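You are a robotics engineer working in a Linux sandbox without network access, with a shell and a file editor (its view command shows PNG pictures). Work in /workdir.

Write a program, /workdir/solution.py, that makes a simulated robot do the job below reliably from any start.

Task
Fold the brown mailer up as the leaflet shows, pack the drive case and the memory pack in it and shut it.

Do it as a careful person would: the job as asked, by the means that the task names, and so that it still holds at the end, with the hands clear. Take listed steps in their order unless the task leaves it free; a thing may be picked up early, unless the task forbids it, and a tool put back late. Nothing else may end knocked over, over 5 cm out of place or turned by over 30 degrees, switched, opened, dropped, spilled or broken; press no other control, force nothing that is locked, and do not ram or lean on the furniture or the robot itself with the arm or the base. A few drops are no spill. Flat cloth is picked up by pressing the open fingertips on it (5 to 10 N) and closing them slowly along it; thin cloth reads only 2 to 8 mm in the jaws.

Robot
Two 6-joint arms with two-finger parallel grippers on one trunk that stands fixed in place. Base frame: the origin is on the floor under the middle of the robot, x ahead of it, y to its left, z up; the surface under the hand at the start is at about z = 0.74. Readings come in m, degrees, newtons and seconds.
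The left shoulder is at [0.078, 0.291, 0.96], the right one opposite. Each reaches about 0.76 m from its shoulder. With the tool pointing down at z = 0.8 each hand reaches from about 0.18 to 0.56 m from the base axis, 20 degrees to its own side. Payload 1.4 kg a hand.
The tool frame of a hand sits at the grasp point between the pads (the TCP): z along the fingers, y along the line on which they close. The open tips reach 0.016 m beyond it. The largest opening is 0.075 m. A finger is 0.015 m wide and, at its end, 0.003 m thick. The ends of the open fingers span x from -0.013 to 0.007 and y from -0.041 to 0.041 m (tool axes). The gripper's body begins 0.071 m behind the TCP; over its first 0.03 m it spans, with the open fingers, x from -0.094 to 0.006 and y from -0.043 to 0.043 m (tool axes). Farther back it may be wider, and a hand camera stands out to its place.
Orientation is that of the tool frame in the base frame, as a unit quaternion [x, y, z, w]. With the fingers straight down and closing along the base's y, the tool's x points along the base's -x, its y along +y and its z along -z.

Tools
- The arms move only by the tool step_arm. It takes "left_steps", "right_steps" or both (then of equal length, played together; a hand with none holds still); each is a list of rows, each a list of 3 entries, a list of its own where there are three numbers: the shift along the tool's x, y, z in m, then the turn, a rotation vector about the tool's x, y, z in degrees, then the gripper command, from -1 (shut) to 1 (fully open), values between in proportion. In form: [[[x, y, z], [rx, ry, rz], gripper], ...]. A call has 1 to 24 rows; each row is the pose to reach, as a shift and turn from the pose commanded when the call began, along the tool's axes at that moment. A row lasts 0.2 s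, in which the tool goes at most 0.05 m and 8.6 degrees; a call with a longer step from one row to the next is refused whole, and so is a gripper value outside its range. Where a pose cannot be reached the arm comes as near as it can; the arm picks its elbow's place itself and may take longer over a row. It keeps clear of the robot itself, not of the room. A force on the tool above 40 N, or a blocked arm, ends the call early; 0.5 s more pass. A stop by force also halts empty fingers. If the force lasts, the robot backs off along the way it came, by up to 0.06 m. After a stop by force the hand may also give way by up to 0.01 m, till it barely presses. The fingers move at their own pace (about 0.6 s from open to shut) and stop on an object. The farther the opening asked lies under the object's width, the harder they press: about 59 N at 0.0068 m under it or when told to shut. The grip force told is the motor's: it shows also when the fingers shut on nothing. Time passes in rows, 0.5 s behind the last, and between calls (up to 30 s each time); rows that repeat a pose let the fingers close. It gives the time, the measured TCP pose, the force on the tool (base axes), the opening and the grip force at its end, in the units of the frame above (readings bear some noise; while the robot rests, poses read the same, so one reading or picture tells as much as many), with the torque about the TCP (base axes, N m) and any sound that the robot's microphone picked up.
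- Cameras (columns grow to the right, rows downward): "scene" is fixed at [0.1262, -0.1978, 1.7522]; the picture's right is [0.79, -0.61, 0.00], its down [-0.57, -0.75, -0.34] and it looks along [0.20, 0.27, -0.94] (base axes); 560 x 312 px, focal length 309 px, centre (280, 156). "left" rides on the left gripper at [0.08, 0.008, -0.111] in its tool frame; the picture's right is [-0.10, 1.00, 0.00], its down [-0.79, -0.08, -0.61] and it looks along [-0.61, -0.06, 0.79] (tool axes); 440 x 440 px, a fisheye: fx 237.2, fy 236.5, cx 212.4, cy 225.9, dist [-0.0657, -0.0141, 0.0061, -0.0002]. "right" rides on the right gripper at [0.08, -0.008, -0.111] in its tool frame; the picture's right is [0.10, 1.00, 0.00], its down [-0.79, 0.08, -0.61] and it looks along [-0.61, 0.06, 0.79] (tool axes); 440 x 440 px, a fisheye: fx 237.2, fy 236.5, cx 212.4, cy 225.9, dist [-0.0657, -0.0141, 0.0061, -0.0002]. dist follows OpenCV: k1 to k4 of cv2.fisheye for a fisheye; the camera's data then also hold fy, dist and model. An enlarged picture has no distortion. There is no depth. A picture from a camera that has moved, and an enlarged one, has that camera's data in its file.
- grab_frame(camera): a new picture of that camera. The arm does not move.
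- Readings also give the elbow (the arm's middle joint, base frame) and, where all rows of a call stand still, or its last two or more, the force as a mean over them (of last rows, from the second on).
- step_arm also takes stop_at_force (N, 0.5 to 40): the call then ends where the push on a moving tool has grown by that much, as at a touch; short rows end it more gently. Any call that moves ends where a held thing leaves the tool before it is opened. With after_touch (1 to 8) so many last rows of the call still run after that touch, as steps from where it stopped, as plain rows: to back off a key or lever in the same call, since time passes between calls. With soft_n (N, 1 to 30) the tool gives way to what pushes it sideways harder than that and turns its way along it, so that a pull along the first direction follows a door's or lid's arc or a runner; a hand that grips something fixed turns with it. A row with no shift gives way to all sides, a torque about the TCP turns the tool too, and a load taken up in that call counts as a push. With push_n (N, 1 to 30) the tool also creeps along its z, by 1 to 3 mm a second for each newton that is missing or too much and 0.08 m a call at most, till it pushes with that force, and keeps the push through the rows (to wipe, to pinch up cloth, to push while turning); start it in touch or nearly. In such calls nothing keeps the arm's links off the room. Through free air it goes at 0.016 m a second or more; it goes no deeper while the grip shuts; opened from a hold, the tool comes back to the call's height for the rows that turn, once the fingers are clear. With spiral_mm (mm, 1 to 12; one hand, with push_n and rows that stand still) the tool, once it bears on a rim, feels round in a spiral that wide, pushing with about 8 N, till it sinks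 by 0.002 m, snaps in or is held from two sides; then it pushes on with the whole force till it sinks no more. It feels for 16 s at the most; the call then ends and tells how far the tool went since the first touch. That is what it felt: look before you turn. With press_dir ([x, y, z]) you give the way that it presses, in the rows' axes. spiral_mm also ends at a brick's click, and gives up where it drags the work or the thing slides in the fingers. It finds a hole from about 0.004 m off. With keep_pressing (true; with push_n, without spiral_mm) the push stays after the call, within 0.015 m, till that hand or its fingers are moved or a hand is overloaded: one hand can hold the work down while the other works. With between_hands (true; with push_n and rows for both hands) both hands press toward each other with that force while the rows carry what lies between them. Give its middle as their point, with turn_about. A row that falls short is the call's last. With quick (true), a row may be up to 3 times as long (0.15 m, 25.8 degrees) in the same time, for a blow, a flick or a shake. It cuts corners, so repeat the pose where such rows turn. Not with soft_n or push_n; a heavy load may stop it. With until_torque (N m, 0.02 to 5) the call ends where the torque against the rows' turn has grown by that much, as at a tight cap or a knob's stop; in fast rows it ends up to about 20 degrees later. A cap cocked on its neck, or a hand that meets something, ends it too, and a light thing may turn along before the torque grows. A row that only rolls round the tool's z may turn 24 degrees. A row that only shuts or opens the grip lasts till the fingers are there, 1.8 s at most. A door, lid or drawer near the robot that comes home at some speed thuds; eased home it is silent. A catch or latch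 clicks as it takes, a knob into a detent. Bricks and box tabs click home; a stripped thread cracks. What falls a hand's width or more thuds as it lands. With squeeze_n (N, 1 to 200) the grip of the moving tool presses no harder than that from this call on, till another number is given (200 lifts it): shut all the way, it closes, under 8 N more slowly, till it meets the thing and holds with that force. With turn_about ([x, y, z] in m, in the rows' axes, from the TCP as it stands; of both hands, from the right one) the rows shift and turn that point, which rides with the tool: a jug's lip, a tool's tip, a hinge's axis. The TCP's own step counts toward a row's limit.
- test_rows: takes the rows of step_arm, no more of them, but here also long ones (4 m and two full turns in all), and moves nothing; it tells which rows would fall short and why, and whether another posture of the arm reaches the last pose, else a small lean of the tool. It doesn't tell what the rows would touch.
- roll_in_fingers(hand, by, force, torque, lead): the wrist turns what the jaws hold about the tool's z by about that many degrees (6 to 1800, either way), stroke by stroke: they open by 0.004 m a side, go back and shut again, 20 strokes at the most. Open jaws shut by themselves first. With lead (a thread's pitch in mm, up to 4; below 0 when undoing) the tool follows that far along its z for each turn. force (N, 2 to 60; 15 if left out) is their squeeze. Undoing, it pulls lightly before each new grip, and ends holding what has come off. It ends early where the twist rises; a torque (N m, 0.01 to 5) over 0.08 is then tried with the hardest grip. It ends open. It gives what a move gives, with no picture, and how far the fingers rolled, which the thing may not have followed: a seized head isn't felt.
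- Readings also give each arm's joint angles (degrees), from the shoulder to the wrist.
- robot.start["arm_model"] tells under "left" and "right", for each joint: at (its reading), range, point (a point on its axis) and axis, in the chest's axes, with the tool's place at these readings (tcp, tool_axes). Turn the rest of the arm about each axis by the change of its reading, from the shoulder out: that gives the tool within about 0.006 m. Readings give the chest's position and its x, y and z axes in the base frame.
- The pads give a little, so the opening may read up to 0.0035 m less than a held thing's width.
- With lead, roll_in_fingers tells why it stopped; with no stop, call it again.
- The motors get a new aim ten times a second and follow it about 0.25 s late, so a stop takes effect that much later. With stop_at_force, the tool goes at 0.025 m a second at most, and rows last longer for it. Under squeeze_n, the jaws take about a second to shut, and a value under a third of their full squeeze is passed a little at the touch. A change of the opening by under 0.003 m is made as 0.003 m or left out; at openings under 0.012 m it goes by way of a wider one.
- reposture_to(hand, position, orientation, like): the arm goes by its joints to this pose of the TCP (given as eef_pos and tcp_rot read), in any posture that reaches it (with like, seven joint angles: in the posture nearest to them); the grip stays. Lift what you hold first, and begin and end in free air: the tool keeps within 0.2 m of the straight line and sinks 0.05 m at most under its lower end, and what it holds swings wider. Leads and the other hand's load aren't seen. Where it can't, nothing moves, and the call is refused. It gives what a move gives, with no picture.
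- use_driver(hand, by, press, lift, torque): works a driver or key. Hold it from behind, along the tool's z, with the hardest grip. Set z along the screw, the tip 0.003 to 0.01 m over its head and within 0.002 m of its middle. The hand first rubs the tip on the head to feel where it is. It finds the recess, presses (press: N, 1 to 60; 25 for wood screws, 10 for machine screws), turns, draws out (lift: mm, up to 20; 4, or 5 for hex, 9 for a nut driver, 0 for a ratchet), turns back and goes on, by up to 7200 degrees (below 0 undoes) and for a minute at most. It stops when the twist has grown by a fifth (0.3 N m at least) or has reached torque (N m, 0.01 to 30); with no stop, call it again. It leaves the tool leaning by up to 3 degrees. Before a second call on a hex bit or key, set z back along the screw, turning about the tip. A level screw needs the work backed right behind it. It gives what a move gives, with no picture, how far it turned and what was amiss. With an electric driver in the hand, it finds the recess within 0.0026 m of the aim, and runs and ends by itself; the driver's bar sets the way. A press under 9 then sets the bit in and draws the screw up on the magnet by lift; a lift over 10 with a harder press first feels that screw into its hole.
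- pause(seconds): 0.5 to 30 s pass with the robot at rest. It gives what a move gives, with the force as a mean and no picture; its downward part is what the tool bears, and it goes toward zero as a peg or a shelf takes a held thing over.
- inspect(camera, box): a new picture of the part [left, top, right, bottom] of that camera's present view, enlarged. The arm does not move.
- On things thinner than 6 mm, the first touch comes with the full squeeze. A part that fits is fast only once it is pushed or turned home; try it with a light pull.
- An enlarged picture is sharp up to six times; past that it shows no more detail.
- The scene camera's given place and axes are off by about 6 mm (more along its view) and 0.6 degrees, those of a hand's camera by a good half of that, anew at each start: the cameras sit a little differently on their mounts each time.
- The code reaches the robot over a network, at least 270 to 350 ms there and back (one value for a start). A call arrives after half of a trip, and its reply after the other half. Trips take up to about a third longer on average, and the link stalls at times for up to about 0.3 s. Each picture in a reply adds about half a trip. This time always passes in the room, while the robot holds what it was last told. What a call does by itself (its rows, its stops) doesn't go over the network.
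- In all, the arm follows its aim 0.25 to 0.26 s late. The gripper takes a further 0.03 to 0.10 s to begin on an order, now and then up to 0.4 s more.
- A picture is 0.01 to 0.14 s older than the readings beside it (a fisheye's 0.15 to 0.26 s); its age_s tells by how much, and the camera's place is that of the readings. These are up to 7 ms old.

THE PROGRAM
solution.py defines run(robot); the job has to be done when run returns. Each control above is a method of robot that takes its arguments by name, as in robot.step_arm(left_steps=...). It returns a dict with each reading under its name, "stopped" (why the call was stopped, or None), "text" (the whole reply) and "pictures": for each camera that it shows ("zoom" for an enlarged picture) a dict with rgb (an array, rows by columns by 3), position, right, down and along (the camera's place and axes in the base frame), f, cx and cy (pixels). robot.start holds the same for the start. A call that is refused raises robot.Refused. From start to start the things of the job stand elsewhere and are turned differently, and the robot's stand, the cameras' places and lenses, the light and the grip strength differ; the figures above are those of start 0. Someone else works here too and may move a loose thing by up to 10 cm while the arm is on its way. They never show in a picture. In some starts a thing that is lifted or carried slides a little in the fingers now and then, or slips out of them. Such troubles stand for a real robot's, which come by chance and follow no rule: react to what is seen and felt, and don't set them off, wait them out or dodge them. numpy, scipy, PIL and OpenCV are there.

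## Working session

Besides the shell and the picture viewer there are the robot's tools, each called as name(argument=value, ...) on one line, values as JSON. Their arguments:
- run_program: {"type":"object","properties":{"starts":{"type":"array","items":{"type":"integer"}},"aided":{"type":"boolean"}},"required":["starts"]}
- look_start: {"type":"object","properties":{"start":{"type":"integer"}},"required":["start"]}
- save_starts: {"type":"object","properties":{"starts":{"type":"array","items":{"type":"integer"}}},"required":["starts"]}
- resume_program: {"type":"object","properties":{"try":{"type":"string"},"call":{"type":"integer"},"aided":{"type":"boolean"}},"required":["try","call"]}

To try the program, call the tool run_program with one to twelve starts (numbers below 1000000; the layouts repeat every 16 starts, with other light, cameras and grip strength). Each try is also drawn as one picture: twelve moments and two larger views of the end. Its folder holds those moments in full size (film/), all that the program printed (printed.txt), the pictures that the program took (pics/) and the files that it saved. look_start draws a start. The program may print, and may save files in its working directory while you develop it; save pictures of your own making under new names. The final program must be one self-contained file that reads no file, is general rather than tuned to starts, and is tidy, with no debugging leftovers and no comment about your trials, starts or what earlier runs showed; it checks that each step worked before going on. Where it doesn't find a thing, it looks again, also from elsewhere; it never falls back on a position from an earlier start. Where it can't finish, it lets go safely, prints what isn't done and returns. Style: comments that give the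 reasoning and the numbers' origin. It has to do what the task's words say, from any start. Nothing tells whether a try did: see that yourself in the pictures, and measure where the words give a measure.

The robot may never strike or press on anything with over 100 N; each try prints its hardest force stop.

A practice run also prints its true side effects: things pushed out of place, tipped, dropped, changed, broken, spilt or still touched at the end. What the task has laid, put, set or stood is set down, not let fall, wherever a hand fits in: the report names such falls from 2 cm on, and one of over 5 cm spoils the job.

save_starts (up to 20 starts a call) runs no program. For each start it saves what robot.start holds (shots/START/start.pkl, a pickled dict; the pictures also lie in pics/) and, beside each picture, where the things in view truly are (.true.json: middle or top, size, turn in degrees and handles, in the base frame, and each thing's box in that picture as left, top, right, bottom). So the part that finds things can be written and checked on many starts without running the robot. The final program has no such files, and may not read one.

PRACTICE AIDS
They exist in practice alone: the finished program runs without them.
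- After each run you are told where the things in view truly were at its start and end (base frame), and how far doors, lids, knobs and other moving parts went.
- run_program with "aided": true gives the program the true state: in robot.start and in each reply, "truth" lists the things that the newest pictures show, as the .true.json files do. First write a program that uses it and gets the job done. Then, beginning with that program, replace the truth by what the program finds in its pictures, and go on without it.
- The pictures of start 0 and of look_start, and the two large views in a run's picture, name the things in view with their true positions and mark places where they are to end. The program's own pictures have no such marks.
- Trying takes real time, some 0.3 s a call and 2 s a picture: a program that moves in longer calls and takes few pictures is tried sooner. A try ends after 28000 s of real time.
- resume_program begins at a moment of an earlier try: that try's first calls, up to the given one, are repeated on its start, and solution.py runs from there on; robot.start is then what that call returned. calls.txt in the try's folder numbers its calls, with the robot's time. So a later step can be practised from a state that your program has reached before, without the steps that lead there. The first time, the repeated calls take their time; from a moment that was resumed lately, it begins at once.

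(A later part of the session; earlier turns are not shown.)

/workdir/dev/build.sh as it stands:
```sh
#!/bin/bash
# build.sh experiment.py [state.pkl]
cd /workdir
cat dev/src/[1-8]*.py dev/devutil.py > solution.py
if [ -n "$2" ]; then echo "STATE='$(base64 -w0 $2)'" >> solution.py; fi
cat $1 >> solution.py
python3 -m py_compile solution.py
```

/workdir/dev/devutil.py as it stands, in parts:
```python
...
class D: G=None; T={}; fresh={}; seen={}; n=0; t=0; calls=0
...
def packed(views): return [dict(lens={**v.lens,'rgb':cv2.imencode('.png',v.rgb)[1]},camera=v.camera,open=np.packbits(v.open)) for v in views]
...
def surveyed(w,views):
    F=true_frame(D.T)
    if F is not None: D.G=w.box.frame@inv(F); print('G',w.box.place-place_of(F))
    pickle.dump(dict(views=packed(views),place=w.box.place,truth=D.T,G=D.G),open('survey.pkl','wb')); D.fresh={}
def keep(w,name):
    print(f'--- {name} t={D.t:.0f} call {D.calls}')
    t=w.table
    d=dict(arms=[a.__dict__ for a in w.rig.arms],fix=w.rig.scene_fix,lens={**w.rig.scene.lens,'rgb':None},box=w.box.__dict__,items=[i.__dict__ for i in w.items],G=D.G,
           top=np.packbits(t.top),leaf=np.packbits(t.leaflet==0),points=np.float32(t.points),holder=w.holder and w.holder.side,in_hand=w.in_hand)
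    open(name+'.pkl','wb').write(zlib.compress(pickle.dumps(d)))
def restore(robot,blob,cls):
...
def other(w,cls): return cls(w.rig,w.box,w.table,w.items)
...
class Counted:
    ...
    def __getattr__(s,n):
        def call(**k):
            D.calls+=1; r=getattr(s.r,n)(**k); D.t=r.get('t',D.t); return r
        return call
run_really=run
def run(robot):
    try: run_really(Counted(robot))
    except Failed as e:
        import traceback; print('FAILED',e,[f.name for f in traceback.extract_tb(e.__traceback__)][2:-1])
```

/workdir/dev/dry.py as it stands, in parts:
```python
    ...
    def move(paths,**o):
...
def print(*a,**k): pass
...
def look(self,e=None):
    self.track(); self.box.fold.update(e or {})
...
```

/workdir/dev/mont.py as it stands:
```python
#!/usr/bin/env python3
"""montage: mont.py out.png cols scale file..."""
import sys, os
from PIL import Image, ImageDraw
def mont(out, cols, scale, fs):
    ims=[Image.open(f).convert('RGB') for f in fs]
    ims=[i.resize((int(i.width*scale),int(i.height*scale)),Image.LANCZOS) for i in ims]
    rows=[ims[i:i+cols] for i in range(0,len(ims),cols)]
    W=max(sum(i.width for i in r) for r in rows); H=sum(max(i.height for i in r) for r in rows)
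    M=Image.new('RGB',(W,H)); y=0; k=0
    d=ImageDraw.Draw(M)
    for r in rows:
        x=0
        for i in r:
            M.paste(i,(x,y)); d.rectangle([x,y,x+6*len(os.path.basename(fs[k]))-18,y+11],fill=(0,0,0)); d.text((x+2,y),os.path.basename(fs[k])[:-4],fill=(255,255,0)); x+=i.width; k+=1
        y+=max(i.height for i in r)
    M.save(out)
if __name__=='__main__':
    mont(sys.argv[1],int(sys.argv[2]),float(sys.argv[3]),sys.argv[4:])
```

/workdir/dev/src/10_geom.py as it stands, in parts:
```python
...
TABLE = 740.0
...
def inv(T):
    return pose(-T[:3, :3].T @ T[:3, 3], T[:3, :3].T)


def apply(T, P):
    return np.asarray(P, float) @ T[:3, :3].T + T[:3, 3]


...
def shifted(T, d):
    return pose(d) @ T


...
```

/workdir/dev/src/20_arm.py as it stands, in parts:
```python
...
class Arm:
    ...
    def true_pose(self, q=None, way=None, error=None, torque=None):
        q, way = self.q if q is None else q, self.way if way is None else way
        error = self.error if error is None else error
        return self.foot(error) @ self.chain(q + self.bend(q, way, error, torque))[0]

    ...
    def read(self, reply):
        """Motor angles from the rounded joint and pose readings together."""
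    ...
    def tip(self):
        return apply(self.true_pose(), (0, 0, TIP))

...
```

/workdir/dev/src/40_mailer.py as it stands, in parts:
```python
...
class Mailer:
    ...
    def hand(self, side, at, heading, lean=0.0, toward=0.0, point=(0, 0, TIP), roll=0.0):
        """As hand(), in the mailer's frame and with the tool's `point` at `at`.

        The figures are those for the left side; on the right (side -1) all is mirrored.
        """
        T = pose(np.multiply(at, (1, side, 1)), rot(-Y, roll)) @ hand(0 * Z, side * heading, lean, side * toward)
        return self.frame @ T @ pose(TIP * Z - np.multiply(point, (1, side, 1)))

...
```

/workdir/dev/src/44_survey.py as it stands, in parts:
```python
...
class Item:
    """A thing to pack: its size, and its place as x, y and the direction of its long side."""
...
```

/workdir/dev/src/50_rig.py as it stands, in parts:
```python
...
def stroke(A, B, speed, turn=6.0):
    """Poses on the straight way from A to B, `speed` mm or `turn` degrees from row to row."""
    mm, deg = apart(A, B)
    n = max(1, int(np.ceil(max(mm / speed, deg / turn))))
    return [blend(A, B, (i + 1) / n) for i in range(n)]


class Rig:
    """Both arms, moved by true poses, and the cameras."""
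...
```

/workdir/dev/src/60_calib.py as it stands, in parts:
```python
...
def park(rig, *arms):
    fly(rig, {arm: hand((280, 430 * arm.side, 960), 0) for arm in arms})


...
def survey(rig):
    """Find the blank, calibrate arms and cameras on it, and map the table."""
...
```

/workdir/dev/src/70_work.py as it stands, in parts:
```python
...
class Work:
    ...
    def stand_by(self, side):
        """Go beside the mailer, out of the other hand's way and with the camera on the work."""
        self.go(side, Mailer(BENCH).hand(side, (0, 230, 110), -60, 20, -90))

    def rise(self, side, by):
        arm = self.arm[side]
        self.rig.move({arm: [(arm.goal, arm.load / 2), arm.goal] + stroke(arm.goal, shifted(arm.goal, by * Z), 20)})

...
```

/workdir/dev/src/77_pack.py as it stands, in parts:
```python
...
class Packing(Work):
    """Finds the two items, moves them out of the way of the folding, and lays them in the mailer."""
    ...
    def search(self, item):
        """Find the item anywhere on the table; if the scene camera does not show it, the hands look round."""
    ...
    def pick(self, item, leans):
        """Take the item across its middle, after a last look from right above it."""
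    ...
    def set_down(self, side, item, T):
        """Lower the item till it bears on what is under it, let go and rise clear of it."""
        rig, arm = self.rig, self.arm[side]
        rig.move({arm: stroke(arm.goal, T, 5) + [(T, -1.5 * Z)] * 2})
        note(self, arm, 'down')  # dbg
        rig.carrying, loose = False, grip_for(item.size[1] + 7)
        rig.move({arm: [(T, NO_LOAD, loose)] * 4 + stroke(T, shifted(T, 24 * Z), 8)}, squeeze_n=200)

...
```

```bash
cd /workdir && ls runs/075_start0/pics | grep png | tail -12; python3 dev/mont.py pics/m.png 3 1 runs/075_start0/pics/26[4-9]*.png runs/075_start0/pics/282*.png
```

```text
297_zoom.png
298_left.png
299_right.png
305_zoom.png
306_left.png
307_right.png
309_right.png
324_right.png
333_zoom.png
334_left.png
335_right.png
338_left.png
```

View /workdir/pics/m.png

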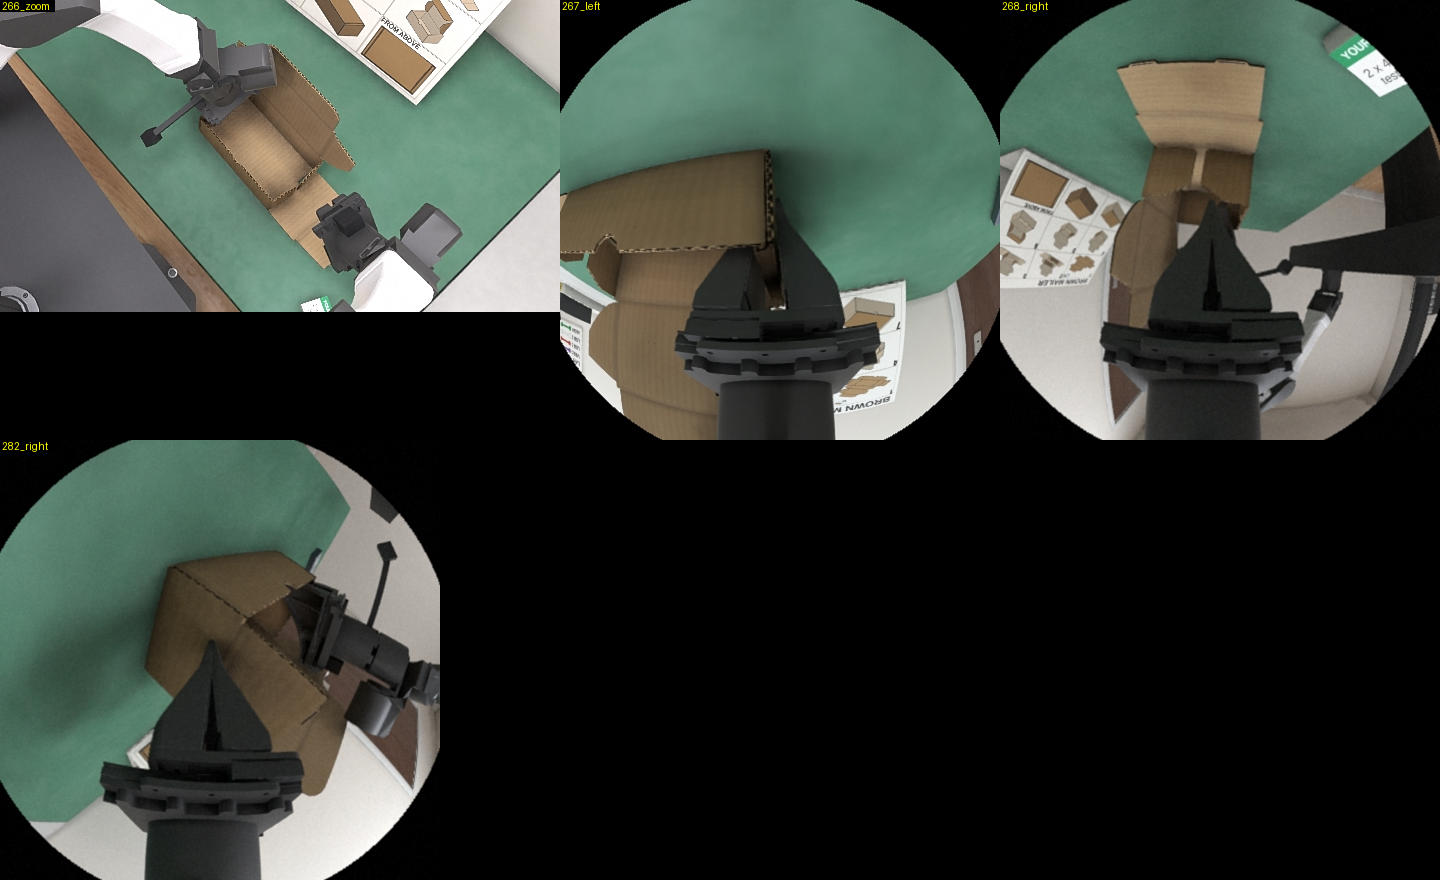

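```bash
cd /workdir && python3 dev/mont.py pics/m.png 3 0.8 runs/075_start0/pics/{309,324,333}*.png
```

```text
(no output)
```

View /workdir/pics/m.png

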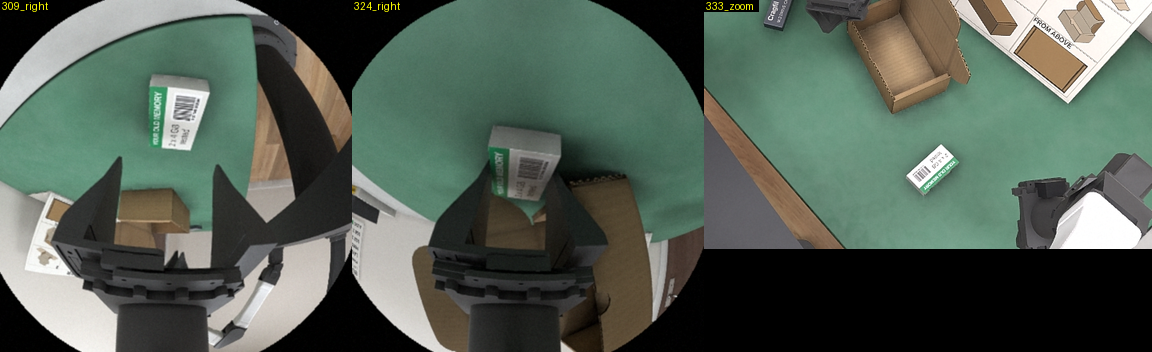

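```bash
cd /workdir && python3 - <<'EOF'
p='dev/devutil.py'; s=open(p).read()
s=s.replace("D.calls+=1; r=getattr(s.r,n)(**k); D.t=r.get('t',D.t); return r","""D.calls+=1; r=getattr(s.r,n)(**k); D.t=r.get('t',D.t)
            f=sys._getframe(1); names=[]
            while f and len(names)<6: names.append(f.f_code.co_name); f=f.f_back
            open('log.txt','a').write(f"#{D.calls} {n} {names} {[(a,len(b) if isinstance(b,list) else b) for a,b in k.items()]}\\n{r['text'][:1500] if n=='step_arm' else ''}\\n"); return r""")
open(p,'w').write(s)
EOF
cat > dev/x2.py <<'EOF'
USE_TRUTH=True
def run_really(robot):
    w=restore(robot,STATE,Packing); w.run(); keep(w,'Lid'); other(w,Lid).run()
EOF
dev/build.sh dev/x2.py runs/075_start0/Packing.pkl
```

```text
(no output)
```

resume_program(try="075_start0", call=261, aided=true)

```text
start 0: the program ran to its end; ended at 583 s after 16 calls; force stops 0; side effects: none; picture: runs/076_start0/film.png
truly, at the start (base frame, m): brown mailer middle [0.354, 0.054, 0.741], turned -101.0 degrees; drive case middle [0.408, 0.379, 0.748], turned 37.0 degrees; brown mailer inside top [0.358, 0.053, 0.743], turned -101.0 degrees; memory pack middle [0.419, -0.237, 0.748], turned 175.0 degrees; brown mailer left front ear middle [0.295, 0.182, 0.741], turned to -0.0 degrees (shut 90.0, open 0.0); brown mailer left outer wall middle [0.378, 0.175, 0.741], turned to -0.0 degrees (shut 90.0, open 0.0); brown mailer front wall middle [0.271, 0.07, 0.741], turned to 0.0 degrees (shut 90.0, open 0.0); brown mailer left wall top middle [0.385, 0.209, 0.741], turned to 0.0 degrees (shut 90.0, open 0.0); brown mailer left inner wall middle [0.391, 0.241, 0.741], turned to 0.0 degrees (shut 90.0, open 0.0); brown mailer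 left back ear middle [0.458, 0.149, 0.741], turned to 0.0 degrees (shut 90.0, open 0.0); brown mailer back wall middle [0.437, 0.037, 0.741], turned to -0.0 degrees (shut 90.0, open 0.0); brown mailer right front ear middle [0.25, -0.041, 0.741], turned to -0.0 degrees (shut 90.0, open 0.0); brown mailer right outer wall middle [0.33, -0.068, 0.741], turned to -0.0 degrees (shut 90.0, open 0.0); brown mailer left lid wing middle [0.539, 0.123, 0.741], turned to 0.0 degrees (shut 90.0, open 0.0); brown mailer right wall top middle [0.323, -0.101, 0.741], turned to 0.0 degrees (shut 90.0, open 0.0); brown mailer right back ear middle [0.413, -0.074, 0.741], turned to 0.0 degrees (shut 90.0, open 0.0)
truly, at the end (base frame, m): brown mailer middle [0.422, 0.006, 0.741], turned -89.0 degrees; drive case middle [0.408, 0.379, 0.748], turned 37.0 degrees; brown mailer inside top [0.426, 0.006, 0.743], turned -89.0 degrees; memory pack middle [0.4, -0.186, 0.748], turned -179.0 degrees; brown mailer right wall top middle [0.423, -0.084, 0.803], turned to 80.2 degrees (shut 90.0, open 0.0); brown mailer right outer wall middle [0.423, -0.087, 0.772], turned to 89.6 degrees (shut 90.0, open 0.0); brown mailer right lid wing middle [0.478, -0.098, 0.855], turned to 0.0 degrees (shut 90.0, open 0.0); brown mailer right inner wall middle [0.423, -0.08, 0.774], turned to 99.1 degrees (shut 90.0, open 0.0); brown mailer left lid wing middle [0.475, 0.111, 0.855], turned to 1.4 degrees (shut 90.0, open 0.0); brown mailer left wall top middle [0.42, 0.096, 0.803], turned to 78.8 degrees (shut 90.0, open 0.0); brown mailer left outer wall middle [0.42, 0.099, 0.772], turned to 89.6 degrees (shut 90.0, open 0.0); brown mailer left inner wall middle [0.421, 0.092, 0.774], turned to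 100.4 degrees (shut 90.0, open 0.0); brown mailer front wall middle [0.368, 0.005, 0.772], turned to 90.4 degrees (shut 90.0, open 0.0); brown mailer lid middle [0.477, 0.007, 0.855], turned to 0.8 degrees (shut 90.0, open 0.0); brown mailer back wall middle [0.476, 0.007, 0.772], turned to 89.1 degrees (shut 90.0, open 0.0); brown mailer tuck flap middle [0.477, 0.007, 0.934], turned to 0.2 degrees (shut 90.0, open 0.0)
truly, parts that move: brown mailer left front ear turns from 90 (shut) to 0 (open) degrees: -0 at the start, -27 to 142.4 on the way, 89.5 at the end; brown mailer left outer wall turns from 90 (shut) to 0 (open) degrees: -0 at the start, -0.1 to 90.4 on the way, 89.6 at the end; brown mailer front wall turns from 90 (shut) to 0 (open) degrees: 0 at the start, 0 to 146.1 on the way, 90.4 at the end; brown mailer left wall top turns from 90 (shut) to 0 (open) degrees: 0 at the start, 0 to 79.8 on the way, 78.8 at the end; brown mailer left inner wall turns from 90 (shut) to 0 (open) degrees: 0 at the start, 0 to 111.4 on the way, 100.4 at the end; brown mailer left back ear turns from 90 (shut) to 0 (open) degrees: 0 at the start, -24.7 to 142.5 on the way, 89.5 at the end; brown mailer back wall turns from 90 (shut) to 0 (open) degrees: -0 at the start, -0.2 to 146.6 on the way, 89.1 at the end; brown mailer right front ear turns from 90 (shut) to 0 (open) degrees: -0 at the start, -27 to 144.7 on the way, 89.5 at the end
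L1 Packing.run+6 [420.3   1.5   0.5] err [-0.1 -0.6  0.1] lid:3 q 0.83 | feL=90 beL=90 outerL=90 topL=79 innerL=100 feR=90 beR=90 outerR=90 topR=80 innerR=99
over memory pack [ 315.6 -289.2   69.3] 0.7 [ 1.5 -0.2 -0.1]
   memory pack 42.9 [-105.6 -290.7    4. ] [-0. -1.  8.] 
stopped: stopped in row 19 (right hand): the held thing left the tool; the commanded pose is now the measured one
FAILED stopped in row 19 (right hand): the held thing left the tool; the commanded pose is now the measured one ['run', 'put', 'move']
```

```bash
cd /workdir && tail -22 runs/076_start0/log.txt | cut -c1-400; grep -n "^#\|right_eef_pos" runs/076_start0/log.txt | cut -c1-170
```

```text
#16 step_arm ['send', 'move', 'put', 'run', 'run_really', 'run'] [('right_steps', 24)]
t: 582.9
left_eef_pos: [0.4204, 0.2378, 0.866]
left_tcp_rot: [0.504, 0.847, -0.14, 0.093]
left_ft_force: [-0.2, -0.4, -0.2]
left_ft_torque: [0.02, 0.01, -0.01]
left_opening: 0.0244
left_grip_force: 0.2
left_joint angles: [6.6, 26.9, 0.0, 96.6, 53.2, 71.0, -54.4]
left_elbow: [0.1991, 0.284, 1.195]
right_eef_pos: [0.3966, -0.1791, 0.828]
right_tcp_rot: [-0.026, 0.973, 0.018, 0.229]
right_ft_force: [-0.6, -0.4, 0.2]
right_ft_torque: [0.01, -0.02, 0.0]
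right_opening: 0.0133
right_grip_force: 0.0
right_joint angles: [20.9, 15.3, 0.0, 125.5, 13.5, 96.6, 16.3]
right_elbow: [0.144, -0.268, 1.215]
right joints allow a turn about the tool's z of: [100.0, -140.0]
chest position: [0.0001, 0.0001, 0.96]
chest axes: [[1.0, 0.0, 0.0], [0.0, 1.0, 0.0], [0.0, 0.0, 1.0]]
stopped in row 19 (right hand): the held thing left the tool; the commanded pose is now the measured one
1:#1 step_arm ['send', 'move', 'go', 'stand_by', 'run', 'run_really'] [('left_steps', 11)]
11:right_eef_pos: [0.374, -0.0921, 0.8396]
22:#2 step_arm ['send', 'move', 'go', 'stand_by', 'run', 'run_really'] [('right_steps', 10)]
32:right_eef_pos: [0.4251, -0.2324, 0.8637]
43:#3 inspect ['overview', 'look', 'run', 'run_really', 'run', '<module>'] [('camera', 'scene'), ('box', 4)]
45:#4 grab_frame ['look', 'look', 'run', 'run_really', 'run', '<module>'] [('camera', 'left')]
47:#5 grab_frame ['look', 'look', 'run', 'run_really', 'run', '<module>'] [('camera', 'right')]
49:#6 step_arm ['send', 'move', 'go', 'pick', 'put', 'run'] [('right_steps', 7)]
59:right_eef_pos: [0.3227, -0.2851, 0.8103]
70:#7 grab_frame ['look', 'pick', 'put', 'run', 'run_really', 'run'] [('camera', 'right')]
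72:#8 step_arm ['send', 'move', 'pick', 'put', 'run', 'run_really'] [('right_steps', 7)]
82:right_eef_pos: [0.3171, -0.2898, 0.7577]
93:#9 step_arm ['send', 'settle', 'pick', 'put', 'run', 'run_really'] [('right_steps', 1)]
103:right_eef_pos: [0.3175, -0.2886, 0.7577]
114:#10 step_arm ['send', 'settle', 'pick', 'put', 'run', 'run_really'] [('right_steps', 1)]
124:right_eef_pos: [0.3175, -0.2884, 0.7576]
135:#11 step_arm ['send', 'settle', 'pick', 'put', 'run', 'run_really'] [('right_steps', 1)]
145:right_eef_pos: [0.3176, -0.2882, 0.7575]
156:#12 step_arm ['send', 'move', 'pick', 'put', 'run', 'run_really'] [('squeeze_n', 20), ('right_steps', 5)]
167:right_eef_pos: [0.3194, -0.2886, 0.7574]
179:#13 step_arm ['send', 'move', 'pick', 'put', 'run', 'run_really'] [('squeeze_n', 20), ('right_steps', 5)]
190:right_eef_pos: [0.3195, -0.2885, 0.7574]
202:#14 step_arm ['send', 'move', 'pick', 'put', 'run', 'run_really'] [('squeeze_n', 20), ('right_steps', 5)]
213:right_eef_pos: [0.3195, -0.2885, 0.7574]
225:#15 step_arm ['send', 'move', 'put', 'run', 'run_really', 'run'] [('right_steps', 2)]
235:right_eef_pos: [0.3189, -0.2888, 0.7736]
246:#16 step_arm ['send', 'move', 'put', 'run', 'run_really', 'run'] [('right_steps', 24)]
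256:right_eef_pos: [0.3966, -0.1791, 0.828]
```

```bash
cd /workdir
cat > dev/x3.py <<'EOF'
USE_TRUTH=True
def run_really(robot):
    rig = Rig(robot)
    box, table, views = survey(rig)
    items = [Item("memory pack", (84, 44, 17), True, 30), Item("drive case", (104, 38, 16), False, 8)]
    w=Packing(rig,box,table,items); surveyed(w,views); data=[]
    for item in items: w.search(item)
    for item in items*2:
        try:
            side,grasp=w.pick(item,(item.lean,15,30,0)); arm=w.arm[side]; T0=arm.goal
            def see(label):
                v=rig.look(arm); t=D.T[item.name]; c=apply(inv(arm.true_pose()@inv(grasp))@D.G,np.array(t['centre'])*1000)
                print(label,c,t['tilt'],round(arm.opening,1),end=' | '); data.append(dict(views=packed([v]),truth=t,G=D.G,T=arm.true_pose(),grasp=grasp,name=item.name))
            see('0')
            B=hand((400,190*side,TABLE),0,item.lean)
            for T in (shifted(T0,18*Z),shifted(B,25*Z),shifted(B,95*Z),shifted(B,(10,-170*side,95)),shifted(B,(10,-170*side,30)),shifted(T0,25*Z)):
                rig.move({arm:stroke(arm.goal,T,20)}); see('')
            print(); w.set_down(side,item,T0); w.stand_by(side)
        except Slipped as e:
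            rig.carrying=False; print('z',arm.tip()[2]-TABLE); w.rise(side,30); park(rig,arm); w.search(item)
    pickle.dump(data,open('held.pkl','wb'))
EOF
dev/build.sh dev/x3.py
```

```text
(no output)
```

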